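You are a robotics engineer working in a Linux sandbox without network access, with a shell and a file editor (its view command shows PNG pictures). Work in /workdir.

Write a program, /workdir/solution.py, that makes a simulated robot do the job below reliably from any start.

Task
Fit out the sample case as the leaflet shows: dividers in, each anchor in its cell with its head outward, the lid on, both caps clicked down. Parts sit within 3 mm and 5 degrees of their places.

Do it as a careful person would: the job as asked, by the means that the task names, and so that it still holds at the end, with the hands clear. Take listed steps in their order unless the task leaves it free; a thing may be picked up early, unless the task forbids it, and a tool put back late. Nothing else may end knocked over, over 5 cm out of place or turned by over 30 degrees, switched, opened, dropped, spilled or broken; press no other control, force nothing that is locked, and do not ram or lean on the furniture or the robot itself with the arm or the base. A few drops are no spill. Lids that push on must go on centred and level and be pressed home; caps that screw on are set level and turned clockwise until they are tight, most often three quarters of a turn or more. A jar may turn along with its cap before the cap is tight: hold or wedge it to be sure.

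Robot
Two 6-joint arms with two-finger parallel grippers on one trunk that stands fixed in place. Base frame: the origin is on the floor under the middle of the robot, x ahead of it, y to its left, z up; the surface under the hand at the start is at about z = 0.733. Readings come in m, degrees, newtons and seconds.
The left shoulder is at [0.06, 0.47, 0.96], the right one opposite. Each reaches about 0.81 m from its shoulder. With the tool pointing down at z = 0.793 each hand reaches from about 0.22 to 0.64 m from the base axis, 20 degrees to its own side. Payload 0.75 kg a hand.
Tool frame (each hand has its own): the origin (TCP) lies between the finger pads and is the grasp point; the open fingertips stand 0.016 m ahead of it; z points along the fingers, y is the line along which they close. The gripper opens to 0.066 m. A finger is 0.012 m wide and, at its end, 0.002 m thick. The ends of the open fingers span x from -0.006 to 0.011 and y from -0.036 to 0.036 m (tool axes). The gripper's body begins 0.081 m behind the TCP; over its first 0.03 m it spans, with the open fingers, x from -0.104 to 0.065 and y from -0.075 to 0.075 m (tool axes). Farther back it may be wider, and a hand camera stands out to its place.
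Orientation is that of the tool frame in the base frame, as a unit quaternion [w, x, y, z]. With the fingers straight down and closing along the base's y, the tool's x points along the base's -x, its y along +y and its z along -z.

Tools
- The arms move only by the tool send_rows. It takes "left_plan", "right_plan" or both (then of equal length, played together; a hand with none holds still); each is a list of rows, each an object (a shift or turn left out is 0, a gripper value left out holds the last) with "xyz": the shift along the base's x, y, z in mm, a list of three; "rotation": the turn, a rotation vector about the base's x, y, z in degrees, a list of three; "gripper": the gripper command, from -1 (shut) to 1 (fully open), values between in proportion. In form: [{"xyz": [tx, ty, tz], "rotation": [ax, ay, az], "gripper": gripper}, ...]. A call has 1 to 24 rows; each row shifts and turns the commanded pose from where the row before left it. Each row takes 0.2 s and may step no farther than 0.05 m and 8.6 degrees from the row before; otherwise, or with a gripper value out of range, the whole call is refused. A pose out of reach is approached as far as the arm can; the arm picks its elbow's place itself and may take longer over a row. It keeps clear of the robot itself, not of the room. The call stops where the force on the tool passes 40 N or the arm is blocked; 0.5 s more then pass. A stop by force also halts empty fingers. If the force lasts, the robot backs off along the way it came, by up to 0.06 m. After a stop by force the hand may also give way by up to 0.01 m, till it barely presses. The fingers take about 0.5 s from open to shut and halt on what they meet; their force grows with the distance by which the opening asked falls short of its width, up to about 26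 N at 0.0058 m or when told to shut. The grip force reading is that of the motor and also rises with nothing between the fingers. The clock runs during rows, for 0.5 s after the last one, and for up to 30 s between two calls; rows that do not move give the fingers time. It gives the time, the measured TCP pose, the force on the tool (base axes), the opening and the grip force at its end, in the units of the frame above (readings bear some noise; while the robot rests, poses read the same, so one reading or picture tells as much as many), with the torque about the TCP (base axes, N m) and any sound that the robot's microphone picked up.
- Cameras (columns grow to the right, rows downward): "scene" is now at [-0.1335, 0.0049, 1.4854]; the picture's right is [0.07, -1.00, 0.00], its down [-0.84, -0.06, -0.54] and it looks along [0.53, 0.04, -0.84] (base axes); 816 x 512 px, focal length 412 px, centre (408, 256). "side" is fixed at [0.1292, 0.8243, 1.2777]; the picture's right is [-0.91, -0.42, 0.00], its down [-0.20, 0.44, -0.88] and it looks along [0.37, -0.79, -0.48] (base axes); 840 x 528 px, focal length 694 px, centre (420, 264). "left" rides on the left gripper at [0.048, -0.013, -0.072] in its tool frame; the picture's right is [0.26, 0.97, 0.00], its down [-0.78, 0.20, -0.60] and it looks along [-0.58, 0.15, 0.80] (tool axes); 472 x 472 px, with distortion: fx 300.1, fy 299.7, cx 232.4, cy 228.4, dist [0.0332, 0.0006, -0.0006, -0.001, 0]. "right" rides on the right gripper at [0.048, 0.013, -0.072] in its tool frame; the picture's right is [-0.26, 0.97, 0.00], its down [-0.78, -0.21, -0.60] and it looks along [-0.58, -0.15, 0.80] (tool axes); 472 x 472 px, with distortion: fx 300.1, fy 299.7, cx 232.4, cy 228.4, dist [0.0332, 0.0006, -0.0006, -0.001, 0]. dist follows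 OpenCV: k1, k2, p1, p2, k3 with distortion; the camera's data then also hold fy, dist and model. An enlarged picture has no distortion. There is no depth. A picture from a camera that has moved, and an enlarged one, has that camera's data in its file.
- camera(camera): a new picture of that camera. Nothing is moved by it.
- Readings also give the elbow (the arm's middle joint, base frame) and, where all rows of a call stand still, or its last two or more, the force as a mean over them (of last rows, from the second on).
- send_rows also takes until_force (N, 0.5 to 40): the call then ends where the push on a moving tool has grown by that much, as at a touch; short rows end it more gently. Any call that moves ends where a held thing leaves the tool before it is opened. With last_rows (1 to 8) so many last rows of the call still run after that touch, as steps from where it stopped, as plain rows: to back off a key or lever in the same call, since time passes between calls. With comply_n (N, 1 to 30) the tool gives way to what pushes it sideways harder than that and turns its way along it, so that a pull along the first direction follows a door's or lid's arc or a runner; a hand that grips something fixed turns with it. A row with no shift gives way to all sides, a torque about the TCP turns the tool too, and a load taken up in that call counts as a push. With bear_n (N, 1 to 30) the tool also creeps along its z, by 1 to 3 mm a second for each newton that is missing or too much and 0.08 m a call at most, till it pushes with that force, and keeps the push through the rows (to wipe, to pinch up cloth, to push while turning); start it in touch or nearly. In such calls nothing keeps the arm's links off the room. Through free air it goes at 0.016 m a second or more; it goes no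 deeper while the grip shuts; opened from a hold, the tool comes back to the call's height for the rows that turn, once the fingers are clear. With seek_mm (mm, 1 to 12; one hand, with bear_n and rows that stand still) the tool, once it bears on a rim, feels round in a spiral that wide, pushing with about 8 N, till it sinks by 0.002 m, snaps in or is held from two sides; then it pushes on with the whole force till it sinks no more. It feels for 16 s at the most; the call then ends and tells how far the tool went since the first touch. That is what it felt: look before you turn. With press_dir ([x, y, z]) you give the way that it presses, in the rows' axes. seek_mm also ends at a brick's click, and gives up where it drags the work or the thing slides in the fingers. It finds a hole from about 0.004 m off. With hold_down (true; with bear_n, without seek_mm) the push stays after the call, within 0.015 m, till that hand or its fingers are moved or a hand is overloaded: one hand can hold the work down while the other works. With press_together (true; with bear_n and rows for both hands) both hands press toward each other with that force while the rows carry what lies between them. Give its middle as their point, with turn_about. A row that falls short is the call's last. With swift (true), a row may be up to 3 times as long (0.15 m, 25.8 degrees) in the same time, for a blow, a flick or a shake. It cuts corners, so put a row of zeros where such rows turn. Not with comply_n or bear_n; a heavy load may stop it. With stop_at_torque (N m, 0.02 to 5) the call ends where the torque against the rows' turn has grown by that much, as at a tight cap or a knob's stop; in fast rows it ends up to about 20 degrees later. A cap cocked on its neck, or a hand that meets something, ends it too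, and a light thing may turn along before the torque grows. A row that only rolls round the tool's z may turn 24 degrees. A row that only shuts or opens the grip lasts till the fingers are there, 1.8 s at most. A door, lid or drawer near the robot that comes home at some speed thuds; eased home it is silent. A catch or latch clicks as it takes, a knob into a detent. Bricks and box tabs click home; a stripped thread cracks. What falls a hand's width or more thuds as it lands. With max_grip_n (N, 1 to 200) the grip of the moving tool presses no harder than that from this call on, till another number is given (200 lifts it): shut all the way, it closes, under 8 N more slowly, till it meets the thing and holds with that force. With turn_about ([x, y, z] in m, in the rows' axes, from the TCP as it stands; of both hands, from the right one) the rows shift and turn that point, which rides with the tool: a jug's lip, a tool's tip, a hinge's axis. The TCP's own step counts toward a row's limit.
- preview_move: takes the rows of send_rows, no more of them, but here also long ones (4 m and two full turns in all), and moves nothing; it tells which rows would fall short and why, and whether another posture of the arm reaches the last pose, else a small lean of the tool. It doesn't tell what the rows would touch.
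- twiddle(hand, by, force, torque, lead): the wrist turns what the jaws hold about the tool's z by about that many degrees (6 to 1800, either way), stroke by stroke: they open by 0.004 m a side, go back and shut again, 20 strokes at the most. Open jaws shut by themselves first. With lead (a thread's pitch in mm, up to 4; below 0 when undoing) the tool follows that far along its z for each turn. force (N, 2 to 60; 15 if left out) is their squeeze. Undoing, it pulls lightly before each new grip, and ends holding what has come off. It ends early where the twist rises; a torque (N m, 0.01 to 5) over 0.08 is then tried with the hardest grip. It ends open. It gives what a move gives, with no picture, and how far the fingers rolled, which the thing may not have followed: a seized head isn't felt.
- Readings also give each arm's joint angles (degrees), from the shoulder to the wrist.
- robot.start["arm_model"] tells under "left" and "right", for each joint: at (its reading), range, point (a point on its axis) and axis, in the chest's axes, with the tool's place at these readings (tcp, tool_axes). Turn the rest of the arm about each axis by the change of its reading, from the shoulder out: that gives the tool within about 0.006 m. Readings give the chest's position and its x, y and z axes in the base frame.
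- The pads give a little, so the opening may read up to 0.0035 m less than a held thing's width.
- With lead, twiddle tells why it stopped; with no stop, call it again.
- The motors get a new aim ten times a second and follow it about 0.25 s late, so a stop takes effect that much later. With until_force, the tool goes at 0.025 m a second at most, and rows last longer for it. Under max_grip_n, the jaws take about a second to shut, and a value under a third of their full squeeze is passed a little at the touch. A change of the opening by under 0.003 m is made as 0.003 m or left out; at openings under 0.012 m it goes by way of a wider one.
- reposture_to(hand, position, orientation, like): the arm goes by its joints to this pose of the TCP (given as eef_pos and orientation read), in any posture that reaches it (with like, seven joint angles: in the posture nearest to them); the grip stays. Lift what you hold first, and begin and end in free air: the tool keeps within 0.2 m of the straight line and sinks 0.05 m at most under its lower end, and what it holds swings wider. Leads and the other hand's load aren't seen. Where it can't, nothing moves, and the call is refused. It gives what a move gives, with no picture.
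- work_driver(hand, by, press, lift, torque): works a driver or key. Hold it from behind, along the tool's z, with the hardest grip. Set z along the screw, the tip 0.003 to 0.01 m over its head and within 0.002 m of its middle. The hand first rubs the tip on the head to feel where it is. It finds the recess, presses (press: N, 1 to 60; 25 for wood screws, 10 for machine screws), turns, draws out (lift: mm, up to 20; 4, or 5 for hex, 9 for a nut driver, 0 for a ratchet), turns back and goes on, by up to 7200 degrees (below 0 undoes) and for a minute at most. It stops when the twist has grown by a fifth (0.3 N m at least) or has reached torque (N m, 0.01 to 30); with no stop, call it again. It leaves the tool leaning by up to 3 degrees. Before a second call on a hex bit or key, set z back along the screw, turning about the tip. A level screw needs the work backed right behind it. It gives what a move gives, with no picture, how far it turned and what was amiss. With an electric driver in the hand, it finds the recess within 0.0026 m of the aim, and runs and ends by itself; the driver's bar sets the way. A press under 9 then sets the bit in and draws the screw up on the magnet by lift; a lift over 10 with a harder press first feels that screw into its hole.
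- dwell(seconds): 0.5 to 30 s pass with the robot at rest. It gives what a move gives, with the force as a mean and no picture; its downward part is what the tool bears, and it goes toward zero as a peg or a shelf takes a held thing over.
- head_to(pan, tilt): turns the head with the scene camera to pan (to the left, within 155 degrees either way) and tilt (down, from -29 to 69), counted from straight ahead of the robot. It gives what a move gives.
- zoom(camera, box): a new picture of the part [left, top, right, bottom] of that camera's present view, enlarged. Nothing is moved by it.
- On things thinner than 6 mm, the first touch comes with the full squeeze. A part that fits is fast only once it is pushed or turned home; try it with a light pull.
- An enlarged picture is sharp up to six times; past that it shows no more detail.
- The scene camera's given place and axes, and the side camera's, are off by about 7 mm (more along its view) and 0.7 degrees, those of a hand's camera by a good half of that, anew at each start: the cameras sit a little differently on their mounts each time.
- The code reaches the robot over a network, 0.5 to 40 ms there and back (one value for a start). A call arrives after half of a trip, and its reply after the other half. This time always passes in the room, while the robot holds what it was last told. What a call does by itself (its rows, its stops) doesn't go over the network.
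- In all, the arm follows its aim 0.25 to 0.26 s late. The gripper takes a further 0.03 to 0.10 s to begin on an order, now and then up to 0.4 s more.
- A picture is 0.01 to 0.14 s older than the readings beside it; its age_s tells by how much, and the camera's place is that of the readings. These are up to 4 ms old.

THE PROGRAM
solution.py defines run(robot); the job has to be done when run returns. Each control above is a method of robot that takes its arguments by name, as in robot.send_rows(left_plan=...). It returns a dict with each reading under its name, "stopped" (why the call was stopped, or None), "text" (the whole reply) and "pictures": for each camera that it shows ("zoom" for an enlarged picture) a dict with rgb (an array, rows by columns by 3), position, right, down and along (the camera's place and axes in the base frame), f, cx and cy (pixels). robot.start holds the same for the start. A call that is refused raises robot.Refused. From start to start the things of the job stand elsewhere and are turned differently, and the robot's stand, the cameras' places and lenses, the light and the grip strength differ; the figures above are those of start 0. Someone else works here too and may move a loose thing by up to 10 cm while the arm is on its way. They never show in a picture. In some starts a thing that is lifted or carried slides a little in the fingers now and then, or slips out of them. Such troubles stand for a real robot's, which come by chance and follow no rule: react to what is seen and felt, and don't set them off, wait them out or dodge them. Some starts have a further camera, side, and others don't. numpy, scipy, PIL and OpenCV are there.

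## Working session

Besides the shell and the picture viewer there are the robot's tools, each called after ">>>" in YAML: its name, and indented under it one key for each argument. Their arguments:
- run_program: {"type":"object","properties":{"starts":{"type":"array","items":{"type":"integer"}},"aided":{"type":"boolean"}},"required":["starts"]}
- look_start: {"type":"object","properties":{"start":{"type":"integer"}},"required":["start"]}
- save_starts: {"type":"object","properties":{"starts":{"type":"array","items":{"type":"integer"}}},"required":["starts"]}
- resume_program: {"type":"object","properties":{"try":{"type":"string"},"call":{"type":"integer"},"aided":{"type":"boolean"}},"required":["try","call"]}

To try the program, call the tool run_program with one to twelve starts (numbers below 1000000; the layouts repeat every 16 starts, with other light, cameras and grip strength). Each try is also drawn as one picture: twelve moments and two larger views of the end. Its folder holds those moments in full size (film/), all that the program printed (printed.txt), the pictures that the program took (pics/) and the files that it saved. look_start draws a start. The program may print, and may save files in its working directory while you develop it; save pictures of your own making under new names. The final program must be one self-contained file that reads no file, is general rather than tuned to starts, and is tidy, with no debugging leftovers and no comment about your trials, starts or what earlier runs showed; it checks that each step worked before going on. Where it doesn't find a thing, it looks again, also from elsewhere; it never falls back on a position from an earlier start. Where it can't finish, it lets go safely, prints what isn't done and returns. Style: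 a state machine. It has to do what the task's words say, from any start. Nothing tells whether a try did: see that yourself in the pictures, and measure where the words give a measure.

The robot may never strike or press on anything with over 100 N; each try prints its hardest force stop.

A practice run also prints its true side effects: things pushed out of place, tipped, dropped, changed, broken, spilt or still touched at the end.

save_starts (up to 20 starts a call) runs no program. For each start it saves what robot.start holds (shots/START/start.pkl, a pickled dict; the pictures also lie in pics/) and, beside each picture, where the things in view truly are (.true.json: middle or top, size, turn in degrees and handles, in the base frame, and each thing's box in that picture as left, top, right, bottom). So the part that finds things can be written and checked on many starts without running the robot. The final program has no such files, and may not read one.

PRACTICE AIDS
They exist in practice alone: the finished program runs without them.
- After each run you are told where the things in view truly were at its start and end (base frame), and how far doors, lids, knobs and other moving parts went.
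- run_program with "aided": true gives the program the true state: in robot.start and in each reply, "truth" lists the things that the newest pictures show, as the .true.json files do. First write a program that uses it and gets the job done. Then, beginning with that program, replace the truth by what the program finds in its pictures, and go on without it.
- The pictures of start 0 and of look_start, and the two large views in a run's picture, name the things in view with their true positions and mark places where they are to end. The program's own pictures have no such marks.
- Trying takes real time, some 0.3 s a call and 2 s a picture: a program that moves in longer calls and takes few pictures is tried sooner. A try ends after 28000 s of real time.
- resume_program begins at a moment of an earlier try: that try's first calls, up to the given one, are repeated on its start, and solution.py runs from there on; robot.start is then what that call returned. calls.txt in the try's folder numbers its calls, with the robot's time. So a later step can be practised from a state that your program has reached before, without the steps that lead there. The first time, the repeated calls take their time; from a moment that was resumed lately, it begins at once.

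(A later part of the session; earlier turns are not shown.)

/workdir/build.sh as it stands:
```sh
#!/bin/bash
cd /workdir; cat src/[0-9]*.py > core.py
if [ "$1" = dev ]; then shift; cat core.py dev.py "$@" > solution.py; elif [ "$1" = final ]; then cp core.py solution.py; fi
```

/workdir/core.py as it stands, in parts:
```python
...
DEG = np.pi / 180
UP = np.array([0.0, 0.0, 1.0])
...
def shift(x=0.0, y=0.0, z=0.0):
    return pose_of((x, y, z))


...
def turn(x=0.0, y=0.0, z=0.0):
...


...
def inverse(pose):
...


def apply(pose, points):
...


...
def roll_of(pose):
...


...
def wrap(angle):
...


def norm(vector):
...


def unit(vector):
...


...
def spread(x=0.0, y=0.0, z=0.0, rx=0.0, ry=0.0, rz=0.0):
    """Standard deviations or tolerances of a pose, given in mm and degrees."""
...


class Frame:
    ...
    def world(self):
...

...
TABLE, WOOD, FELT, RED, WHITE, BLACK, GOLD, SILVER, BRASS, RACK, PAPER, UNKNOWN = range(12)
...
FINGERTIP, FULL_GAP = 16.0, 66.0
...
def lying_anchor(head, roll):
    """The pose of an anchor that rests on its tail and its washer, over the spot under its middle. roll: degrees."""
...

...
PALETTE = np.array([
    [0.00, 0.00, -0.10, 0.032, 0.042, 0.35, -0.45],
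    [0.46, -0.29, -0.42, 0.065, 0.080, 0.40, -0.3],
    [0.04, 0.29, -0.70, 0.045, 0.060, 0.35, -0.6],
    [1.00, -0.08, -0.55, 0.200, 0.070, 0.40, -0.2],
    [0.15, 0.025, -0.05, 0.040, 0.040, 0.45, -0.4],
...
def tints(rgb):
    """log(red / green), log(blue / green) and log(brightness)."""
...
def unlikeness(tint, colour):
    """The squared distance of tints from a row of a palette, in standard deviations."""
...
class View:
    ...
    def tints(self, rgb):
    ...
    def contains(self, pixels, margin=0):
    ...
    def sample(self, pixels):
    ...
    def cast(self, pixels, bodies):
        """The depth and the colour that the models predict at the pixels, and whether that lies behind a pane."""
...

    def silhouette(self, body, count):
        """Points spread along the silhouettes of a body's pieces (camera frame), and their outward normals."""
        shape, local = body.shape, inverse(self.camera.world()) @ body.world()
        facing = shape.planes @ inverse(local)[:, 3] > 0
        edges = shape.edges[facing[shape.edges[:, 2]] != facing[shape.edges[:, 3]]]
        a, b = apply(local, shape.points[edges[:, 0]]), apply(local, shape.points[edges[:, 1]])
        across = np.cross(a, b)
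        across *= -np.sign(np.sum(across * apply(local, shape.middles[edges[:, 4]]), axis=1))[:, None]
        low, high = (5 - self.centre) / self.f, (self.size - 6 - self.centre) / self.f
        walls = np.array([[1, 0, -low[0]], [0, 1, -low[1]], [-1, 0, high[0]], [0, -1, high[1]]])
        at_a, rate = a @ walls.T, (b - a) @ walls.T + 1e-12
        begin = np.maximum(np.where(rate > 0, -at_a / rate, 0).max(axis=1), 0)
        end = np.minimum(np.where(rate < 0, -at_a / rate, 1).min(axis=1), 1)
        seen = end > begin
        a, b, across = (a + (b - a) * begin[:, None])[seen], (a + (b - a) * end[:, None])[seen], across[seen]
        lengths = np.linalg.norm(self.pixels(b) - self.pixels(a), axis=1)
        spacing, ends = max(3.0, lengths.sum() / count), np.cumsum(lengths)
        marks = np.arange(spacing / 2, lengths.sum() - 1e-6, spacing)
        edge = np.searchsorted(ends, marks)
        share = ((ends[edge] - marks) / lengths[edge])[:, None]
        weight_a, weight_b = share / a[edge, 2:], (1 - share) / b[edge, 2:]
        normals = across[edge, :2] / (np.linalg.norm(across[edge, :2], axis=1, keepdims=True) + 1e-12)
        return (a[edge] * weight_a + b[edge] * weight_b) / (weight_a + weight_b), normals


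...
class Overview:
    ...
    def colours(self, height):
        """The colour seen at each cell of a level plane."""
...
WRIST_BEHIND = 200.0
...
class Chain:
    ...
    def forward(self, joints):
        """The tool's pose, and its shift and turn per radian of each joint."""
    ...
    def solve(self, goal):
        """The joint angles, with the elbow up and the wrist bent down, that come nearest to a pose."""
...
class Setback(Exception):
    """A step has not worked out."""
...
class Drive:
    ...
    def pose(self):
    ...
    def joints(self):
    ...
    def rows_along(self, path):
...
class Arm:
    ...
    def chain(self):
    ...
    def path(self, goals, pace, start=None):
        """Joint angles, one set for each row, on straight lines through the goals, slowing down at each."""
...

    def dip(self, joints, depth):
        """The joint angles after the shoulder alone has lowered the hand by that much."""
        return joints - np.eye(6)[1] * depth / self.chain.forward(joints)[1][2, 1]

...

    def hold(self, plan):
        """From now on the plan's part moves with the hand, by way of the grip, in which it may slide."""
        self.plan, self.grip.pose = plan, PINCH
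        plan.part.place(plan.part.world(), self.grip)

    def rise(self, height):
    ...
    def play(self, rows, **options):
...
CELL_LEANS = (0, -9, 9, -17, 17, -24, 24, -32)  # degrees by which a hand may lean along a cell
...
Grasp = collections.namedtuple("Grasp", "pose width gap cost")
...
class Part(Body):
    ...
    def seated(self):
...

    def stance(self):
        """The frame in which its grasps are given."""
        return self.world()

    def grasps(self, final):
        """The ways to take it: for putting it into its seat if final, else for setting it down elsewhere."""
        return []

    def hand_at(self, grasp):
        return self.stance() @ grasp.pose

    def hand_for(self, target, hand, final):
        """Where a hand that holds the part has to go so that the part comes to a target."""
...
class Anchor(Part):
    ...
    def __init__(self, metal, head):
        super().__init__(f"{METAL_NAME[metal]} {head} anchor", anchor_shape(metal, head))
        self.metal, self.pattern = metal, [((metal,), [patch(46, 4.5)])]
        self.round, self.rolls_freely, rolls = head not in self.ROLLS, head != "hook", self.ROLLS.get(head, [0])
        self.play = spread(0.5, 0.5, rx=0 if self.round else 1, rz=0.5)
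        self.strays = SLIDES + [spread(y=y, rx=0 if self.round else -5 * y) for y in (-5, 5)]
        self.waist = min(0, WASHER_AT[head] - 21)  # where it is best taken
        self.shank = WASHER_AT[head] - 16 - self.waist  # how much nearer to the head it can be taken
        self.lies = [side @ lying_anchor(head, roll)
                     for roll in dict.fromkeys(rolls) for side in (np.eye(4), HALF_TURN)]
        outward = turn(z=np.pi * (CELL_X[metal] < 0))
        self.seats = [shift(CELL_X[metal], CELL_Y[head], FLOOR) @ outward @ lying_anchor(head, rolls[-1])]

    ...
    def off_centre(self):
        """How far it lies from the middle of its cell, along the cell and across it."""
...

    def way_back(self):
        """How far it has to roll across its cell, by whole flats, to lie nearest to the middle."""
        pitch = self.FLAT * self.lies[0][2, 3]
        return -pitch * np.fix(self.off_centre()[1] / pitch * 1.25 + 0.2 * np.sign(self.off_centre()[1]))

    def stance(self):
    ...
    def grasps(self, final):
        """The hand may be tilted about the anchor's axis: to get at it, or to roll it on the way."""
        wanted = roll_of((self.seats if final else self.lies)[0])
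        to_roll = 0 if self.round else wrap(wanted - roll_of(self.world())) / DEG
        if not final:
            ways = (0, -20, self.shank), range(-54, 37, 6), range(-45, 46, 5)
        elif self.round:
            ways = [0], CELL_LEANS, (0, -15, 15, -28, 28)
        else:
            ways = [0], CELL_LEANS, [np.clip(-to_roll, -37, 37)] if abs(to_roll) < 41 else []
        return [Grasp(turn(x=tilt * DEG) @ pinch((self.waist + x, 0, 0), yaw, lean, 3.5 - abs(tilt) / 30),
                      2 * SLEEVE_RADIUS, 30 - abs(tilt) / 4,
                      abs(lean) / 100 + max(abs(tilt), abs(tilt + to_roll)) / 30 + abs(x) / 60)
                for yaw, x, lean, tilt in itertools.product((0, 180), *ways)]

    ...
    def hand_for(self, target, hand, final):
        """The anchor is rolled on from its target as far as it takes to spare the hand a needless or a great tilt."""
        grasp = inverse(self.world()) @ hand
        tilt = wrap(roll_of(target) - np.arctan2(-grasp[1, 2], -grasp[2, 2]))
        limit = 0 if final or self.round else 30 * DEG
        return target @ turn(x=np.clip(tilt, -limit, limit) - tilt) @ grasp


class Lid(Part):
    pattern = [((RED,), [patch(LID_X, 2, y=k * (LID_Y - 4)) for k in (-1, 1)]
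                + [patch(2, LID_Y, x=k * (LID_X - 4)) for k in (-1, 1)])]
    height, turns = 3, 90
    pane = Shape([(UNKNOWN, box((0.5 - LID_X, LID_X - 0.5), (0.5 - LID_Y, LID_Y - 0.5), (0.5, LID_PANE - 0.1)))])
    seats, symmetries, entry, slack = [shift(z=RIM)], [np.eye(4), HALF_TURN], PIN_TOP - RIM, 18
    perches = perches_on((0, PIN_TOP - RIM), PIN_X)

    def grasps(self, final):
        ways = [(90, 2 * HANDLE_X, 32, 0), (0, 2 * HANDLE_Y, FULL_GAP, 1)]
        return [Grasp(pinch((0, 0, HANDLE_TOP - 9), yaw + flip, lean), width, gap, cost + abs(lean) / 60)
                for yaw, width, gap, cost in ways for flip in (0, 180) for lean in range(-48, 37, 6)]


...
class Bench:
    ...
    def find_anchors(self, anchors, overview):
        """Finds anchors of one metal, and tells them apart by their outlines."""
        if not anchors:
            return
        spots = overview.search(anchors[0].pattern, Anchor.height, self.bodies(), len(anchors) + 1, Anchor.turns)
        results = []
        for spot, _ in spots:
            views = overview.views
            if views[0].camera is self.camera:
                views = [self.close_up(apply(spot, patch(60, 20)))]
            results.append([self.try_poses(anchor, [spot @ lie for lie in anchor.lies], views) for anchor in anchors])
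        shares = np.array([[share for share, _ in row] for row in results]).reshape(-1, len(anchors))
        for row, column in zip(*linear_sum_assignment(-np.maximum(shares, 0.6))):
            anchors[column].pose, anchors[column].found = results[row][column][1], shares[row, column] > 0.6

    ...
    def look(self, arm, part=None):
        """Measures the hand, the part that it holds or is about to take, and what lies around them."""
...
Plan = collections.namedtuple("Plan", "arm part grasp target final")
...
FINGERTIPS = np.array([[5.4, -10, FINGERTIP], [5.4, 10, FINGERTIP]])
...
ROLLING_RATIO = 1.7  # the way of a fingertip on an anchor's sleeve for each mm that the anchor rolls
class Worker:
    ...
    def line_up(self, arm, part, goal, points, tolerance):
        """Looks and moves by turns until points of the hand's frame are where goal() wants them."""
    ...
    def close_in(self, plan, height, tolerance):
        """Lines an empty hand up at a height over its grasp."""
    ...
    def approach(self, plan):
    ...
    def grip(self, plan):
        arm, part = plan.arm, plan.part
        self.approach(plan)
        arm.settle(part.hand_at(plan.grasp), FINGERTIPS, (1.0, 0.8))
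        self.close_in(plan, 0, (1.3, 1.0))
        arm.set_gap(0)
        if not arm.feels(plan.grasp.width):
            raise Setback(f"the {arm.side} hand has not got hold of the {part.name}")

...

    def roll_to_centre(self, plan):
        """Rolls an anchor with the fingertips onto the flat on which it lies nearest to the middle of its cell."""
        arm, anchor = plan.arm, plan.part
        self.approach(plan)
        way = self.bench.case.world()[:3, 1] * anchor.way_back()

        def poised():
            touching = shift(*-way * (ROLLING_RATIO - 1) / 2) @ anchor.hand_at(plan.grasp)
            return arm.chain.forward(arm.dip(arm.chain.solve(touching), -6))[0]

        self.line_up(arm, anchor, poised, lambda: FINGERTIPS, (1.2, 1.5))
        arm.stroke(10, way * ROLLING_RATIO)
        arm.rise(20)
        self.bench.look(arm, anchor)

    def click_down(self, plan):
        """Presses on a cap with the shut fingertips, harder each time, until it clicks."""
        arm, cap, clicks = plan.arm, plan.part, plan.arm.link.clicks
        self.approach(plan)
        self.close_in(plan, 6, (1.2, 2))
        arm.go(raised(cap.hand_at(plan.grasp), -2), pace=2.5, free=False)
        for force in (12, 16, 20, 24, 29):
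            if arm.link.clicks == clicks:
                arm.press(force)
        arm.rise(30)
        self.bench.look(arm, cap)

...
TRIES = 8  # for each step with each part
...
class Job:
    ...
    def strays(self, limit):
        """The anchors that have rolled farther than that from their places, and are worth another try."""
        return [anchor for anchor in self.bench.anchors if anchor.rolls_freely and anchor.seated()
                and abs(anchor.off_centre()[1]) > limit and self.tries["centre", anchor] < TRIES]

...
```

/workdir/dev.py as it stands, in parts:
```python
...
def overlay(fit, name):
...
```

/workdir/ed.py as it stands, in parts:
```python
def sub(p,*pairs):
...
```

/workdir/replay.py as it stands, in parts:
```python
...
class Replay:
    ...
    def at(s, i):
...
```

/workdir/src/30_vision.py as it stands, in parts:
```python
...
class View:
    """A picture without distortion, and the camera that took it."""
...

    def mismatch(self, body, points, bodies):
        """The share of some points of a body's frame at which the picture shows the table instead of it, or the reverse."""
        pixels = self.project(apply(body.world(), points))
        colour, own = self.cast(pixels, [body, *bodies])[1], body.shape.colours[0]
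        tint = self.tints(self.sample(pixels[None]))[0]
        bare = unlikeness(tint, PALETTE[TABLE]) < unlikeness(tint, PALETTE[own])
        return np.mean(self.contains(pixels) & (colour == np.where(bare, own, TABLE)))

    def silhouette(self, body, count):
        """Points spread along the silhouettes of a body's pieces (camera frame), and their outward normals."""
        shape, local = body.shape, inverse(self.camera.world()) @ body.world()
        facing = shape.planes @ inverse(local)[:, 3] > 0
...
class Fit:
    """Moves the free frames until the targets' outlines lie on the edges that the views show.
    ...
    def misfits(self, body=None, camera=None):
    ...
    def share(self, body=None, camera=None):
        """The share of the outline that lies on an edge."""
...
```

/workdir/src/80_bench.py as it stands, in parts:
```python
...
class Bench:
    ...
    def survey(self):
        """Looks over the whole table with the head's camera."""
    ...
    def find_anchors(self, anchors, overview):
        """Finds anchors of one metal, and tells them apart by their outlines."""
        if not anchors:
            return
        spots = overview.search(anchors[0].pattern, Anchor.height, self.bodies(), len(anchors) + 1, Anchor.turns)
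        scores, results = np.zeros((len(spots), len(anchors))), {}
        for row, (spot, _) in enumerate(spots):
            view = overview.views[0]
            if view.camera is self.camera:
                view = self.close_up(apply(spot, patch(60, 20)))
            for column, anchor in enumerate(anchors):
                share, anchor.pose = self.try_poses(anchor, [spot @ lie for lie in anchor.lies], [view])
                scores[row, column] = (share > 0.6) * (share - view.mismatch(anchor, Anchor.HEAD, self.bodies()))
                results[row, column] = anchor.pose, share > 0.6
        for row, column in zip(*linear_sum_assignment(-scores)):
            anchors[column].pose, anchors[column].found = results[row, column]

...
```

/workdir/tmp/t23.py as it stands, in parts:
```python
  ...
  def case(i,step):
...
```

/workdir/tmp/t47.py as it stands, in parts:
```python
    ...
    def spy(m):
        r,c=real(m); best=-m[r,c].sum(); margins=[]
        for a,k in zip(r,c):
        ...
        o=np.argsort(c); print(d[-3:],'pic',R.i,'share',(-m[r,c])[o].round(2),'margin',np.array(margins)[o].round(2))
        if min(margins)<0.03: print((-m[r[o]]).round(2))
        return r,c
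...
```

```bash
cd /workdir && ./build.sh; sed -i 's/min(margins)<0.03/min(margins)<0.1/' tmp/t47.py; (./py tmp/t47.py runs/034_start1* > tmp/o1.txt & ./py tmp/t47.py runs/025_start1* > tmp/o2.txt; wait); cat tmp/o1.txt tmp/o2.txt | sed 's/pic.*margin//' | paste - - ; cat src/85_plans.py | sed -n 1,175p
```

```text
124  [0.51 0.51 0.58 0.58 0.89]	124  [0.37 0.37 0.42 0.42 0.47]
125  [0.53 0.53 0.59 0.59 0.92]	125  [0.43 0.43 0.4  0.38 0.38]
126  [0.46 0.46 0.58 0.58 0.96]	126  [0.46 0.46 0.44 0.44 0.49]
127  [0.47 0.47 0.54 0.54 0.96]	127  [0.45 0.45 0.41 0.41 0.46]
128  [0.53 0.53 0.47 0.47 0.9 ]	128  [0.45 0.45 0.39 0.39 0.46]
129  [0.52 0.52 0.44 0.44 0.89]	129  [0.49 0.49 0.36 0.36 0.37]
130  [0.49 0.49 0.53 0.53 0.76]	130  [0.48 0.48 0.33 0.33 0.49]
131  [0.48 0.48 0.58 0.58 0.95]	131  [0.47 0.47 0.35 0.35 0.51]
132  [0.5  0.5  0.5  0.5  0.91]	132  [0.45 0.45 0.39 0.39 0.43]
133  [0.41 0.41 0.53 0.53 0.86]	133  [0.43 0.43 0.29 0.29 0.43]
134  [0.43 0.43 0.53 0.53 0.96]	134  [0.51 0.51 0.48 0.47 0.47]
135  [0.47 0.47 0.58 0.58 0.97]	135  [0.55 0.55 0.42 0.36 0.08]
[[0.84 0.59 0.28 0.35 0.  ]	 [0.54 0.84 0.2  0.17 0.16]
 [0.   0.23 0.88 0.6  0.53]	 [0.62 0.   0.64 0.78 0.5 ]
 [0.   0.   0.51 0.5  0.62]]	112  [0.5  0.5  0.53 0.53 0.93]
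112  [0.53 0.53 0.4  0.4  0.43]	113  [0.51 0.51 0.5  0.5  0.93]
113  [0.53 0.53 0.46 0.46 0.47]	114  [0.48 0.48 0.58 0.58 0.87]
114  [0.44 0.44 0.41 0.37 0.37]	115  [0.49 0.49 0.57 0.57 0.87]
115  [0.53 0.53 0.46 0.46 0.5 ]	116  [0.53 0.53 0.57 0.57 0.99]
116  [0.49 0.49 0.44 0.44 0.53]	117  [0.47 0.47 0.57 0.57 0.83]
117  [0.44 0.44 0.39 0.39 0.51]	118  [0.48 0.48 0.51 0.51 0.84]
118  [0.5  0.5  0.45 0.45 0.55]	119  [0.43 0.43 0.54 0.54 0.95]
119  [0.5  0.5  0.39 0.39 0.52]	120  [0.49 0.49 0.61 0.61 0.99]
120  [0.52 0.52 0.25 0.25 0.37]	121  [0.52 0.52 0.59 0.59 0.85]
121  [0.44 0.44 0.46 0.46 0.48]	122  [0.48 0.48 0.58 0.58 0.91]
122  [0.47 0.47 0.38 0.38 0.53]	123  [0.49 0.49 0.47 0.47 0.81]
123  [0.46 0.46 0.42 0.42 0.48]	
# ---------------------------------------------------------------------------------------------- plans

Plan = collections.namedtuple("Plan", "arm part grasp target final")
Plan.__doc__ = "Which arm takes which part how, and its target: a seat in the case if final, else a pose on the table."

MAX_STRAIN = 1.13
SWING = 25 * DEG  # how far a part may turn between the fingers on its way


class Planner:
    """Chooses grasps, places and ways that the arms can manage without touching anything else."""

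    def __init__(self, bench):
        self.bench, self.arms = bench, bench.arms
        self.palm = palm_shape().wireframe(14)
        self.fingers = {k: finger_shape(k, BLACK).wireframe(4) for k in (-1, 1)}

    def free_arms(self):
        return [arm for arm in self.arms if not arm.held]

    def hand_points(self, gap):
        return np.vstack([self.palm] + [points + [0, k * gap / 2, 0] for k, points in self.fingers.items()])

    def clearance(self, points, ignore=(), limit=20.0):
        """How near the points come to the things on the table and to the robot's platform."""
        return min(body.shape.distance(apply(inverse(body.world()), points), limit)
                   for body in self.bench.scenery() + [self.bench.platform] if body not in ignore)

    def effort(self, arm, pose, gap, ignore):
        """What speaks against holding the hand so: strain and lack of room."""
        strain = arm.chain.strain(pose)
        if strain > MAX_STRAIN:
            return np.inf
        points = apply(pose, self.hand_points(gap))
        room = min(self.clearance(points, ignore), points[:len(self.palm), 2].min())
        return strain ** 2 + max(0, 1 - room / 8) ** 2 * 3 if room > 0 else np.inf

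    def picks(self, part, grasps, count=100, ignore=()):
        """The cheapest ways to get at a part, each as its cost, the arm and the grasp."""
        for arm in self.arms:
            if arm.held is part:
                return [(0, arm, arm.plan.grasp._replace(pose=inverse(part.stance()) @ arm.hand.pose))]
        picks = []
        for grasp, arm in itertools.product(sorted(grasps, key=lambda grasp: grasp.cost), self.free_arms()):
            if len(picks) == count and grasp.cost > picks[-1][0]:
                break
            cost = grasp.cost + self.effort(arm, part.hand_at(grasp), grasp.gap, [part, *ignore])
            if cost < np.inf:
                picks = sorted(picks + [(cost, arm, grasp)], key=first)[:count]
        return picks

    def plans(self, part, targets, final):
        """Yields the ways to take a part to targets, given as (handicap, pose), the easiest first.

        The poses are seats in the case if final, else they are counted from the table.
        """
        picks = self.picks(part, part.grasps(final), 100 if final else 16)
        options = sorted(((cost + handicap, arm, grasp, target) for cost, arm, grasp in picks
                          for handicap, target in targets), key=first)
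        ready = []
        for cost, arm, grasp, target in options:
            while ready and ready[0][0] <= cost:
                yield ready.pop(0)[1]
            take = part.hand_at(grasp)
            put = part.hand_for(raised(self.bench.case.world() @ target, 24) if final else target, take, final)
            cost += self.effort(arm, put, grasp.width if final else grasp.gap, [part])
            cost += 0.03 * norm(difference(put, take)[3:])
            if cost < np.inf:
                ready = sorted(ready + [(cost, Plan(arm, part, grasp, target, final))], key=first)
        yield from (plan for _, plan in ready)

    def seats_for(self, part, case_pose):
        """The free seats for a part. Of two loose caps, each gets the pin on its side."""
        seats = self.bench.free_seats(part)
        if isinstance(part, Cap) and all(cap.found for cap in self.bench.caps):
            side = part.middle()[1] - np.mean([cap.middle()[1] for cap in self.bench.caps])
            return [max(seats, key=lambda seat: side * (case_pose @ seat)[1, 3])]
        return seats

    def seat_plan(self, part, seats=None):
        seats = seats or self.seats_for(part, self.bench.case.pose)
        targets = [(0, seat @ symmetry) for seat in seats for symmetry in part.symmetries]
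        return next(self.plans(part, targets, True), None)

    def touch_plan(self, part):
        """A way to put the fingertips on a part that is in its seat."""
        for _, arm, grasp in self.picks(part, part.touches()):
            return Plan(arm, part, grasp, next(filter(part.sits_in, part.seats)), True)
        raise Setback(f"no hand reaches the {part.name}")

    def viewpoint(self):
        """An arm that is to look into the case, and the pose of its hand for that."""
        case = self.bench.case
        for _, arm, grasp in self.picks(case, case.viewpoints(), 1):
            return arm, case.hand_at(grasp)
        raise Setback("no hand can look into the case")

    def free_places(self, part, keep_clear):
        """Poses on the table, with handicaps, in which a part is easy to take and off the patches to keep clear."""
        taken = np.float32(~self.bench.table)
        taken[:cells_of([225, 0])[0]] = 1
        for other in self.bench.found():
            if other is not part:
                paint(taken, other.corners(12 if other.shape.high[2] > 25 else 0), 1)
        for points in keep_clear:
            paint(taken, points, 1)
        room = cv2.distanceTransform(np.uint8(taken == 0), cv2.DIST_L2, 5) * GRID_STEP
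        spots = np.array(list(itertools.product(range(260, 720, 10), range(-600, 601, 10))), float)
        stretch = np.min([np.linalg.norm(spots - arm.chain.shoulder[:2], axis=1) for arm in self.arms], axis=0)
        way = np.linalg.norm(spots - part.middle()[:2], axis=1)
        places, (length, width) = [], part.shape.high[:2] - [0, 10]
        footprint = box(np.linspace(-length, length, 7), np.linspace(-width, width, 7), [0])
        for yaw in np.arange(-180, 180, 30) * DEG:
            heading = turn(z=yaw_of(part.world()) + yaw)
            covered = spots[:, None] + apply(heading, footprint)[:, :2]
            free = np.minimum(room[cells_of(covered)].min(axis=1) + 10, room[cells_of(spots)])
            cost = way / 500 + np.maximum(0, 50 - free) / 15 + np.maximum(0, stretch - 490) / 60
            cost[(free < 30) | (way < 25) | (stretch > 700) | (stretch < 240)] = np.inf
            while cost.min() < np.inf:
                places.append((cost.min(), shift(*spots[cost.argmin()]) @ heading @ part.lies[0]))
                cost[np.linalg.norm(spots - spots[cost.argmin()], axis=1) < 55] = np.inf
        return places

    def aside_plan(self, part, case_poses, keep_clear=()):
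        """A way to set a part down so that it can go on to one of its seats once the case is in its last pose.

        Failing that, it is a way to bring the part nearer, or to remove a neighbour that keeps the hands from it.
        """
        case, lid = self.bench.case, self.bench.lid
        if not self.picks(part, part.grasps(False), 1):
            neighbour, hand = self.hindrance(part, len(keep_clear))
            return self.aside_plan(neighbour, case_poses, [*keep_clear, hand])
        swept = [apply(pose, patch(PIN_X + 20, CASE_Y + 20)) for pose in case_poses]
        places = self.free_places(part, [*keep_clear, *swept])
        if isinstance(part, Cap) and lid.seated() and not part.seated():
            places += [(1, lid.world() @ shift(x, y, LID_PANE) @ turn(z=yaw * DEG))
                       for x in (-40, 40) for y in (-50, 50) for yaw in range(0, 360, 30)]
        seats, fallback, dead_ends = self.seats_for(part, case_poses[-1]), None, []
        for plan in self.plans(part, places, False):
            if all(norm(difference(plan.target, other) / spread(150, 150, 30, 40, 40, 40)) > 1 for other in dead_ends):
                with part.imagined_at(plan.target), case.imagined_at(case_poses[-1]):
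                    if self.seat_plan(part, seats):
                        return plan
                fallback = fallback or plan
                dead_ends += [plan.target @ symmetry for symmetry in part.symmetries]
        if not fallback:
            raise Setback(f"there is no place for the {part.name}")
        return fallback

    def hindrance(self, part, depth):
        """The small part that lies most in the way of taking a part, and the points of the hand that would take it."""
        others = [other for other in self.bench.scenery()
                  if isinstance(other, (Anchor, Cap)) and other.parent is None and other is not part]
        picks = self.picks(part, part.grasps(False), 1, others)
        if not picks or depth > 2:
            raise Setback(f"no hand reaches the {part.name}")
        _, _, grasp = picks[0]
        hand = apply(part.world() @ grasp.pose, self.hand_points(grasp.gap))
        return min(others, key=lambda other: other.shape.distance(apply(inverse(other.world()), hand), 20)), hand

    def route(self, arm, goal):
        """Waypoints toward a goal: up, and across at the lowest height that is clear even if the load swings."""
        points, start = self.hand_points(arm.gap), arm.hand.pose
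        for swing in (0, -SWING, SWING) if arm.held else ():
            points = np.vstack([points, apply(arm.grip.pose @ turn(y=swing) @ arm.held.pose, arm.held.bounds)])
        routes = []
        for height in (65, 90, 120, 160, 210):
            up, over = (arm.within_reach(raised(pose, max(0, height - apply(pose, points)[:, 2].min())))
                        for pose in (start, goal))
            across = [*arm.level_stops(up, over), over] if arm.held else [over]
            poses = [arm.chain.forward(joints)[0] for joints in arm.path(across, 40, up)]
            routes.append((self.clearance(np.vstack([apply(pose, points) for pose in poses])), [up, *across]))
            if routes[-1][0] > 14:
                break
        return max(routes, key=first)[1]
```

```bash
cd /workdir && cat > tmp/t48.py <<'E'
import sys,re,glob; sys.path.insert(0,'/workdir')
from replay import *
R=Replay('runs/034_start135'); b=R.at(min(R.snaps)+1); b.arms[0].calibrated=False
real=View.mismatch
def spy(s,body,points,bodies):
    r=real(s,body,points,bodies)
    if body.name.startswith('silver count'):
        f=Fit([s],[body],bodies+[body],{body:spread()},4); print(R.i,body.pose[:2,3].round(),round(f.share(),2),len(f.misfits()),round(r,2))
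        class RB: log=[0]*R.i
        globals()['RB']=RB; overlay(f,'x')
    return r
View.mismatch=spy; b.survey()
E
./py tmp/t48.py; ./py mont.py tmp/m.png 2 0.8 $(ls o00*x.jpg | tail -2); rm o00*x.jpg
```

```text
21 [643. 221.] 0.72 170 0.23Traceback (most recent call last):
  File "/workdir/tmp/t48.py", line 12, in <module>
    View.mismatch=spy; b.survey()
                       ~~~~~~~~^^
  File "/workdir/core.py", line 1488, in survey
    self.find_missing(overview)
    ~~~~~~~~~~~~~~~~~^^^^^^^^^^
  File "/workdir/core.py", line 1567, in find_missing
    self.find_anchors([a for a in self.anchors if a.metal == metal and not a.found], overview)
    ~~~~~~~~~~~~~~~~~^^^^^^^^^^^^^^^^^^^^^^^^^^^^^^^^^^^^^^^^^^^^^^^^^^^^^^^^^^^^^^^^^^^^^^^^^
  File "/workdir/core.py", line 1625, in find_anchors
    scores[row, column] = (share > 0.6) * (share - view.mismatch(anchor, Anchor.HEAD, self.bodies()))
                                                   ~~~~~~~~~~~~~^^^^^^^^^^^^^^^^^^^^^^^^^^^^^^^^^^^^
  File "/workdir/tmp/t48.py", line 10, in spy
    globals()['RB']=RB; overlay(f,'x')
                        ~~~~~~~^^^^^^^
  File "<string>", line 42, in overlay
NameError: name 'RB' is not defined
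ls: cannot access 'o00*x.jpg': No such file or directory
Traceback (most recent call last):
  File "/workdir/mont.py", line 13, in <module>
    mont(sys.argv[4:],sys.argv[1],int(sys.argv[2]),float(sys.argv[3]))
    ~~~~^^^^^^^^^^^^^^^^^^^^^^^^^^^^^^^^^^^^^^^^^^^^^^^^^^^^^^^^^^^^^^
  File "/workdir/mont.py", line 4, in mont
    h=max(i.shape[0] for i in ims); w=max(i.shape[1] for i in ims)
ValueError: max() iterable argument is empty
rm: cannot remove 'o00*x.jpg': No such file or directory
```

View /workdir/tmp/m.png

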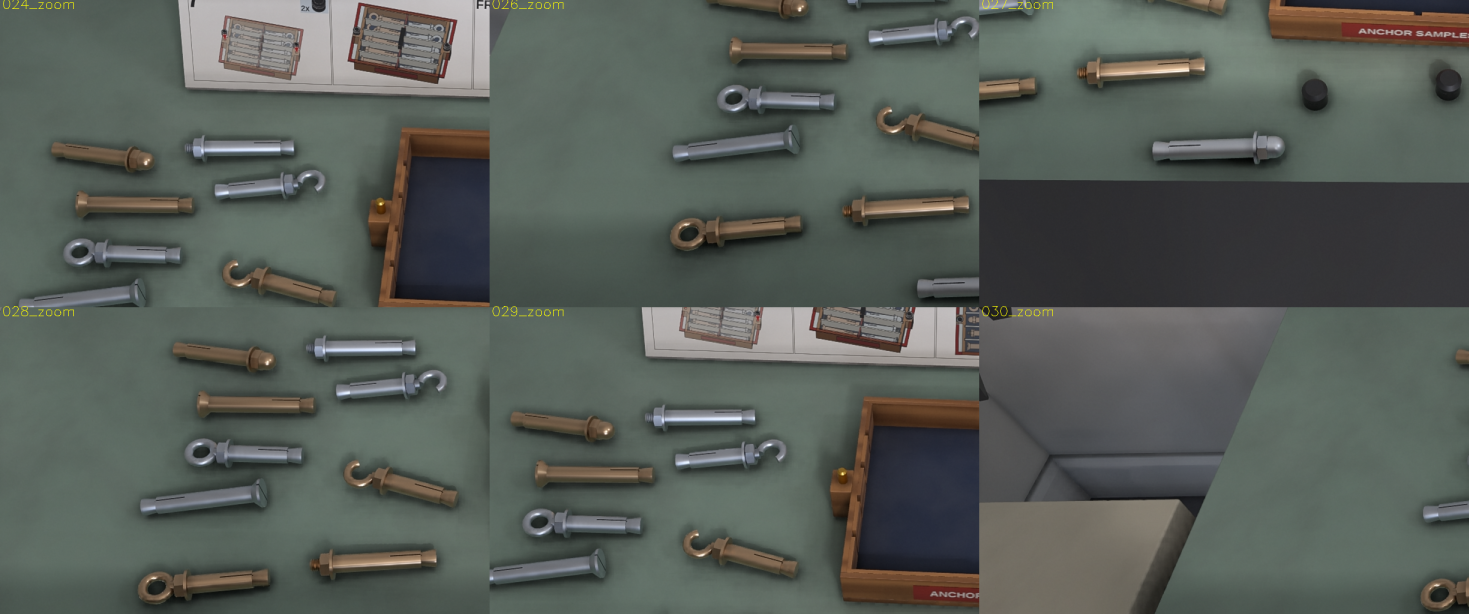

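```bash
cd /workdir && sed -i "s/globals()\['RB'\]=RB/sys.modules['replay'].RB=RB/" tmp/t48.py; ./py tmp/t48.py; ./py mont.py tmp/m.png 2 0.8 $(ls o00*x.jpg | tail -2); rm o00*x.jpg
```

```text
21 [643. 221.] 0.72 170 0.23
22 [325. 162.] 0.74 220 0.21
23 [432. 346.] 0.84 187 0.31
24 [568. 217.] 0.66 187 0.5
25 [495. 365.] 0.6 192 0.41
26 [ 833. -192.] 0.67 72 0.06
```

View /workdir/tmp/m.png

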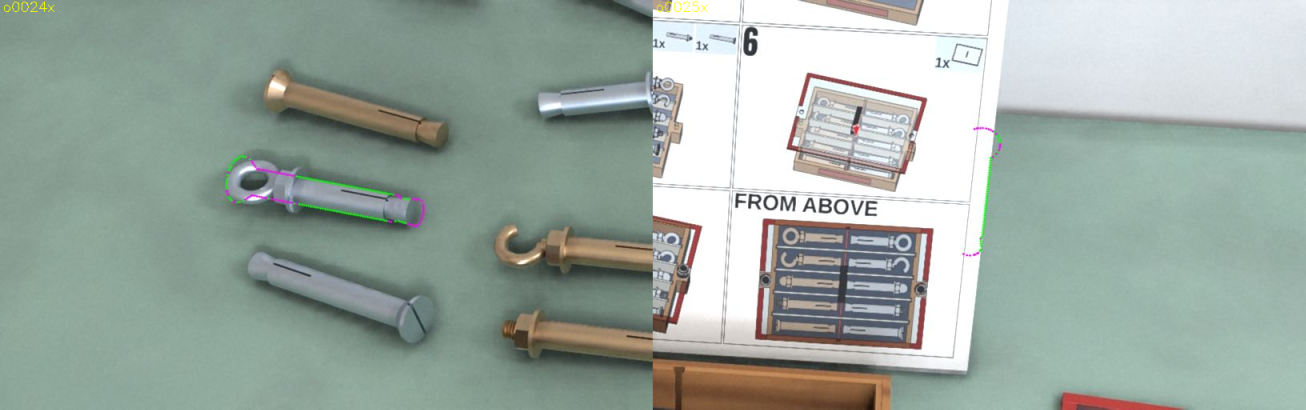

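```bash
cd /workdir && sed -n 1,86p src/40_overview.py | grep -v '^$'
```

```text
# ------------------------------------------------------------------------------------- table overview
GRID_STEP, GRID_ORIGIN, GRID_SHAPE = 2.5, np.array([100.0, -720.0]), (330, 576)
def cells_of(points):
    """The rows and columns of the table grid under the points."""
    cells = np.rint((np.asarray(points)[..., :2] - GRID_ORIGIN) / GRID_STEP).astype(int)
    return tuple(np.moveaxis(np.clip(cells, 0, np.array(GRID_SHAPE) - 1), -1, 0))
def paint(grid, points, value, origin=GRID_ORIGIN):
    """Fills the convex hull of the points, as seen from above."""
    corners = np.rint((points[:, 1::-1] - origin[::-1]) / GRID_STEP * 16).astype(np.int32)
    cv2.fillConvexPoly(grid, cv2.convexHull(corners), float(value), shift=4)
def grown(grid, distance):
    size = 2 * int(round(distance / GRID_STEP)) + 1
    return cv2.dilate(grid.astype(np.float32), cv2.getStructuringElement(cv2.MORPH_ELLIPSE, (size, size)))
def patch(half_x, half_y, x=0.0, y=0.0):
    return box((x - half_x, x + half_x), (y - half_y, y + half_y), [0])
class Overview:
    """The table as seen from above, put together from views of one camera."""
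    def __init__(self, views, table=None):
        self.views, self.layers = views, {}
        self.table = self.find_table() if table is None else table
    def colours(self, height):
        """The colour seen at each cell of a level plane."""
        if height not in self.layers:
            places = np.dstack([np.dstack(np.indices(GRID_SHAPE)) * GRID_STEP + GRID_ORIGIN,
                                np.full(GRID_SHAPE, height)])
            tint = np.full(GRID_SHAPE + (3,), 9, np.float32)
            for view in self.views:
                pixels = view.project(places)
                seen = view.contains(pixels, 1)
                tint[seen] = view.tints(view.sample(pixels)[seen])
            distance = np.array([unlikeness(tint, PALETTE[colour]) + 2 * np.log(PALETTE[colour, 3:6].prod() / 3e-4)
                                 for colour in range(PAPER)])
            self.layers[height] = np.where(distance.min(axis=0) < 30, distance.argmin(axis=0), UNKNOWN)
        return self.layers[height]
    def find_table(self):
        """The cells that lie on the table."""
        green = cv2.erode(np.uint8(self.colours(0) == TABLE), np.ones((5, 5), np.uint8))
        _, labels, stats, _ = cv2.connectedComponentsWithStats(green)
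        cells = np.argwhere((labels > 0) & (stats[labels, cv2.CC_STAT_AREA] > 2000))
        grid = np.zeros(GRID_SHAPE, np.float32)
        if len(cells):
            paint(grid, cells * GRID_STEP + GRID_ORIGIN, 1)
        return grid > 0
    def covered(self, bodies, height):
        """The cells of a level plane at which the bodies are seen."""
        grid, eye = np.zeros(GRID_SHAPE, np.float32), self.views[0].camera.world()[:3, 3]
        for body in bodies:
            pose = body.world()
            for piece in body.shape.pieces:
                rays = apply(pose, piece) - eye
                if rays[:, 2].max() < 0:
                    paint(grid, eye + rays * (height - eye[2]) / np.minimum(rays[:, 2:], -20), 1)
        return grown(grid, 3) > 0
    def search(self, pattern, height, known, count=1, turns=60):
        """The likeliest poses of a pattern, best first, each with a score of up to 1.
        The pattern lists colours and patches: these colours are on these patches and not around them.
        """
        free = ~self.covered(known, height)
        evidence = [(np.isin(self.colours(height), colours) & free).astype(np.float32) for colours, _ in pattern]
        radius = max(np.linalg.norm(np.vstack(patches), axis=1).max() for _, patches in pattern)
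        half = int(radius / GRID_STEP) + 8
        best, best_yaw = np.zeros(GRID_SHAPE, np.float32), np.zeros(GRID_SHAPE)
        for yaw in np.arange(turns * len(pattern)) * np.pi / turns:
            score = 0
            for seen, (_, patches) in zip(evidence, pattern):
                inside = np.zeros((2 * half + 1,) * 2, np.float32)
                for corners in patches:
                    paint(inside, apply(turn(z=yaw), corners), 1, np.full(2, -half * GRID_STEP))
```

```bash
cd /workdir && cat > tmp/e1.py <<'E'
from ed import sub
sub('30',('    def mismatch(','    def silhouette('),'''    def mismatch(self, body, points, bodies):
        """The share of some points in and around a body that are hidden, or show the table for it or it for that."""
        local = apply(inverse(self.camera.world()) @ body.world(), points)
        pixels, own = self.pixels(local), body.shape.colours[0]
        depth, colour, _ = self.cast(pixels, [body, *bodies])
        tint = self.tints(self.sample(pixels[None]))[0]
        bare = unlikeness(tint, PALETTE[TABLE]) < unlikeness(tint, PALETTE[own])
        hidden = ~self.contains(pixels) | (colour != own) & (depth < local[:, 2])
        return np.mean(hidden | (colour == np.where(bare, own, TABLE)))

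''')
sub('80','''                results[row, column] = anchor.pose, share > 0.6
''','''                results[row, column] = anchor.pose, scores[row, column] > 0.3
''','tells them apart by their outlines','tells them apart by their heads')
sub('70','''        self.round, self.rolls_freely, rolls = head not in self.ROLLS, head != "hook", self.ROLLS.get(head, [0])
''','''        self.round, self.lopsided, rolls = head not in self.ROLLS, head == "hook", self.ROLLS.get(head, [0])
''',('    def way_back(self):','    def stance(self):\n        return self.world() @ turn(x='),'',
('    def grasps(self, final):\n        """The hand may be tilted','        return [Grasp(turn(x=tilt * DEG)'),'''    def to_roll(self, target):
        """By how many degrees it is to be rolled on its way to a target, so that it lands there without rolling."""
        angle = 0 if self.round else wrap(roll_of(target) - roll_of(self.world())) / DEG
        return angle if self.lopsided else self.FLAT * round(angle / self.FLAT)

    def suits(self, plan):
        tilt = np.arctan2(plan.grasp.pose[1, 2], -plan.grasp.pose[2, 2]) / DEG
        return not (plan.final and self.lopsided) or abs(tilt + self.to_roll(plan.target)) < 9

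    def grasps(self, final):
        """The hand may be tilted about the anchor's axis: to get at it, or to roll it on the way."""
        to_roll = self.to_roll((self.seats if final else self.lies)[0])
        if not final:
            ways = (0, -20, self.shank), range(-54, 37, 6), range(-45, 46, 5)
        elif self.round:
            ways = [0], CELL_LEANS, (0, -self.FLAT, self.FLAT)
        else:
            ways = [0], CELL_LEANS, [np.clip(-to_roll, -37, 37)] if abs(to_roll) < 41 else []
''',('        """The anchor is rolled on from its target','\n\nclass Lid'),'''        """The anchor is rolled on from its target as far as it takes to spare the hand a needless or a great tilt.

        A hook will roll back by itself, so it is shifted as well.
        """
        grasp = inverse(self.world()) @ hand
        tilt = wrap(roll_of(target) - np.arctan2(-grasp[1, 2], -grasp[2, 2]))
        limit = 0 if final or self.round else 30 * DEG
        roll = np.clip(tilt, -limit, limit) - tilt
        way = np.cross(target[:3, 0], UP) * np.clip(roll * self.lies[0][2, 3], -2, 2) * self.lopsided
        return shift(*way) @ target @ turn(x=roll) @ grasp
''','''    def hand_at(self, grasp):''','''    def suits(self, plan):
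        """Whether a plan still holds after a closer look."""
        return True

    def hand_at(self, grasp):''')
sub('88','''        self.close_in(plan, 0, (1.3, 1.0))
''','''        self.close_in(plan, 0, (1.3, 1.0))
        if not part.suits(plan):
            raise Setback(f"the {part.name} has rolled on")
''',('    def roll_to_centre(','    def click_down('),'''    def roll_to_centre(self, plan):
        """Rolls an anchor to the middle of its cell with the fingertips, and lifts them slowly so that it stays."""
        arm, anchor = plan.arm, plan.part

        def way():
            return -self.bench.case.world()[:3, 1] * anchor.off_centre()[1]

        def poised():
            touching = shift(*-way() * (ROLLING_RATIO - 1) / 2) @ anchor.hand_at(plan.grasp)
            return arm.chain.forward(arm.dipped(arm.chain.solve(touching), -6))[0]

        self.approach(plan)
        self.line_up(arm, anchor, poised, lambda: FINGERTIPS, (1.2, 1.2))
        for depth in (9.5, 2.5, 2.5):
            arm.stroke(depth, way() * ROLLING_RATIO + unit(way()))
            self.bench.look(arm, anchor)
            if norm(way()) < 1.6:
                break
        arm.ease_off()
        arm.rise(20)
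        self.bench.look(arm, anchor)

''')
sub('60',('    def dip(self','    def hold(self'),'''    def dipped(self, joints, depth):
        """The joint angles after the shoulder alone has lowered the hand by that much."""
        return joints - np.eye(6)[1] * depth / self.chain.forward(joints)[1][2, 1]

    def stroke(self, depth, way):
        """Dips the fingertips and sweeps them along a short level way.

        The shoulder alone dips and the wrist alone sweeps, so the other joints' friction does not spoil the way.
        """
        start = self.drive.joints()
        pose, rates = self.chain.forward(start)
        sweep = np.r_[0, 0, 0, np.linalg.solve(rates[3:, 3:], np.cross(pose[:3, 2], way) / (WRIST_BEHIND + FINGERTIP))]
        down = self.dipped(start, depth)
        self.play(self.drive.rows_along([*np.linspace(start, down, 5), down, *np.linspace(down, down + sweep, 6)]))

    def ease_off(self):
        """Lifts the fingertips slowly off what they have stroked."""
        pressing, clear = (self.dipped(self.drive.joints(), depth) for depth in (2, -7))
        self.play(self.drive.rows_along([pressing, *np.linspace(pressing, clear, 17)]) + [{}, {}])

''')
sub('90','if anchor.rolls_freely and anchor.seated()\n                and abs(anchor.off_centre()[1]) > limit and self.tries["centre", anchor] < TRIES]','''
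                if anchor.seated() and abs(anchor.off_centre()[1]) > limit and self.tries["centre", anchor] < 4]''','self.bench.anchors \n','self.bench.anchors\n')
E
./py tmp/e1.py; ./build.sh; grep -n "def strays" -A5 src/90_job.py; cat > tmp/t49.py <<'E'
from core import *
a=Anchor(GOLD,'hook'); a.pose=shift(400,200,0)@turn(z=1)@lying_anchor('hook',-62); a.found=True
for g in a.grasps(True)[::5]:
    p=Plan(None,a,g,a.seats[0],True); h=a.hand_at(g); put=a.hand_for(p.target,h,True); L=put@inverse(h)@a.pose
    print(a.suits(p),np.round(roll_of(L)/DEG,1),(L-p.target)[:3,3].round(2))
a.pose=a.pose@turn(x=8*DEG); put=a.hand_for(p.target,h,True); L=put@inverse(h)@a.pose; print(a.suits(p),np.round(roll_of(L)/DEG,1),(L-p.target)[:3,3].round(2),p.target[:3,0])
E
./py tmp/t49.py; ./py tmp/t19.py "range(16)" | cut -c1-220 | tail -40
```

```text
68:    def strays(self, limit):
69-        """The anchors that have rolled farther than that from their places, and are worth another try."""
70-        return [anchor for anchor in self.bench.anchors
71-                if anchor.seated() and abs(anchor.off_centre()[1]) > limit and self.tries["centre", anchor] < 4]
72-
73-    def get_ready(self):
True -90.0 [-0.  0.  0.]
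True -90.0 [-0.  0.  0.]
True -90.0 [0. 0. 0.]
True -90.0 [-0.  0.  0.]
True -82.0 [-0.    1.55  0.  ] [-9.96475993e-01  1.22033114e-16  8.38784506e-02]
0 case [491 -75] -92 -> [353  20] -82 str 571 + + + + + right [84 92] -38/0 11; 6s
    gold hook:-4/34(0,0) gold dome:-24/29(8,7) silver ho:-12/34(3,4) aside[second ca [631  25] -50/0 1.0>[480 220]] 10s
1 case [556  63] -90 -> [353  30] -90 str 572 + + + left [ 12 -92] 12/0 11; 4s
    cross div:0/0(0,8) aside[gold hook [481 272] -6/-24 0.3>[500 250]] gold hook:9/34(0,0) aside[silver ho [573 316] 6/24 0.0>[520 320]] silver ho:18/-34(0,0) 8s
2 case [ 574 -131] 11 -> [377  30] 91 str 586 + + + + right [-114   43] 0/0 11; 5s
    aside[gold hook [531 381] 4/-19 0.1>[500 390]] gold hook:-4/34(0,4) aside[gold coun [712 140] 5/-44 0.9>[420 330]] gold coun:-34/0(0,3) aside[silver ho [606 124] 4/-29 0.2>[540 370]] silver ho:4/-34(0,0) silver st:17
3 case [526 -31] -90 -> [353  40] -90 str 571 + + + left [-47 -92] -12/0 11; 4s
    aside[gold hook [439 231] -4/24 0.2>[300 440]] gold hook:-24/34(6,9) aside[silver ho [526 232] -4/24 0.1>[490 240]] silver ho:12/-34(1,1) 8s
4 case [560 -30] 99 -> [385  30] 89 str 593 + + + + left [77 92] -12/0 11; 7s
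    aside[gold hook [411 449] 4/-4 0.0>[390 430]] gold hook:12/-34(0,0) aside[gold dome [755 363] 10/39 0.6>[550 490]] gold coun:-34/0(5,4) aside[silver ho [602 201] -4/24 0.0>[520 300]] silver ho:12/-34(1,2) silver st:1
5 case [500   8] -89 -> [353  30] -89 str 571 + + + + left [-17 -92] -12/0 11; 6s
    cross div:0/0(0,8) aside[gold hook [482 226] 16/24 0.2>[360 360]] gold hook:-21/-34(6,0) aside[silver ho [534 232] 0/24 0.0>[490 240]] silver ho:18/-34(1,0) 10s
6 case [486  87] -74 -> [353  30] -84 str 571 + + left [-21  92] -25/0 11; 5s
    aside[gold eye  [244 415] 4/-14 0.0>[320 560]] aside[gold hook [405 308] 4/-24 0.0>[390 270]] gold hook:-21/-34(10,0) aside[silver ho [463 339] 5/29 0.0>[440 350]] silver ho:18/-34(1,0) silver do:11/29(0,1) 11s
7 case [550   0] 84 -> [353  20] 94 str 574 + + + + right [-21  92] -25/0 11; 5s
    aside[gold hook [454 219] 6/24 0.2>[450 250]] gold hook:-12/34(1,0) gold dome:11/-29(1,2) aside[silver ho [564 214] 4/-24 0.1>[490 240]] silver ho:4/-34(0,0) 9s
8 case [511  41] -102 -> [353  20] -82 str 571 + + right [ 58 -92] 12/0 11; 4s
    aside[gold hook [404 297] 4/-29 0.0>[440 270]] gold hook:-2/-34(0,0) aside[silver ho [500 308] 0/24 0.1>[480 290]] silver ho:-12/34(4,4) 8s
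9 case [465  15] -87 -> [353  30] -87 str 568 + + + right [-10 -92] 25/0 11; 4s
    aside[gold hook [418 238] -4/24 0.0>[380 270]] gold hook:-4/34(0,0) aside[silver ho [474 224] 0/24 0.0>[470 250]] silver ho:4/-34(0,6) silver co:10/29(0,0) first cap:-24/0(8,0) 8s
10 case [486   1] -97 -> [353  30] -87 str 569 + + right [ 17 -92] -12/0 11; 13s
    aside[gold hook [480 234] 11/24 0.2>[370 420]] gold hook:9/34(0,0) gold dome:11/-29(6,0) aside[silver ho [560 198] 0/-24 0.0>[490 240]] silver ho:18/-34(6,0) silver st:11/29(0,0) aside[first cap [629 -29] -45/0 1.0>[
11 case [544 -30] -90 -> [377  40] -90 str 586 + + + + right [-40 -92] 25/0 11; 5s
    cross div:0/0(0,8) aside[gold hook [541 421] 4/-14 0.0>[540 450]] gold hook:-4/34(1,1) aside[silver ho [596 175] 4/-24 0.0>[540 390]] silver ho:-12/34(2,5) silver st:-3/-29(8,4) 9s
12 case [455 -34] -92 -> [353  20] -82 str 572 + + + + + right [81 92] -25/0 11; 7s
    gold hook:-4/34(0,0) aside[silver ho [509 194] 0/29 0.0>[450 230]] silver ho:4/-34(0,7) 11s
13 case [597  30] -79 -> [377  40] -89 str 586 + + + left [-30 -92] 25/0 11; 5s
    cross div:0/0(0,8) aside[gold hook [521 273] 22/24 0.3>[380 460]] gold hook:-4/34(0,1) gold dome:11/-29(2,1) aside[silver ho [571 256] 0/-24 0.0>[510 280]] silver ho:12/-34(0,3) silver st:11/29(0,0) 9s
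14 case [444  20] -93 -> [353  20] -83 str 572 + + right [ 28 -92] 12/0 11; 4s
    aside[gold hook [435 238] -4/24 0.2>[460 230]] gold hook:12/-34(0,6) aside[silver ho [506 302] 0/24 0.0>[480 300]] silver ho:4/-34(0,7) aside[first cap [615 -18] -44/0 0.9>[ 450 -180]] first cap:-23/0(0,10) 9s
15 case [488  74] 4 -> [361  50] 34 str 588 right [-114  -74] 12/0 11; 2s
    cross div:0/0(0,9) aside[gold hook [452 252] 6/24 0.0>[450 540]] gold hook:-4/34(0,0) gold dome:11/-29(0,0) gold coun:2/0(0,9) aside[silver ho [499 266] 0/24 0.2>[470 270]] silver ho:-21/-34(5,0) silver co:2/0(0,10) 
```

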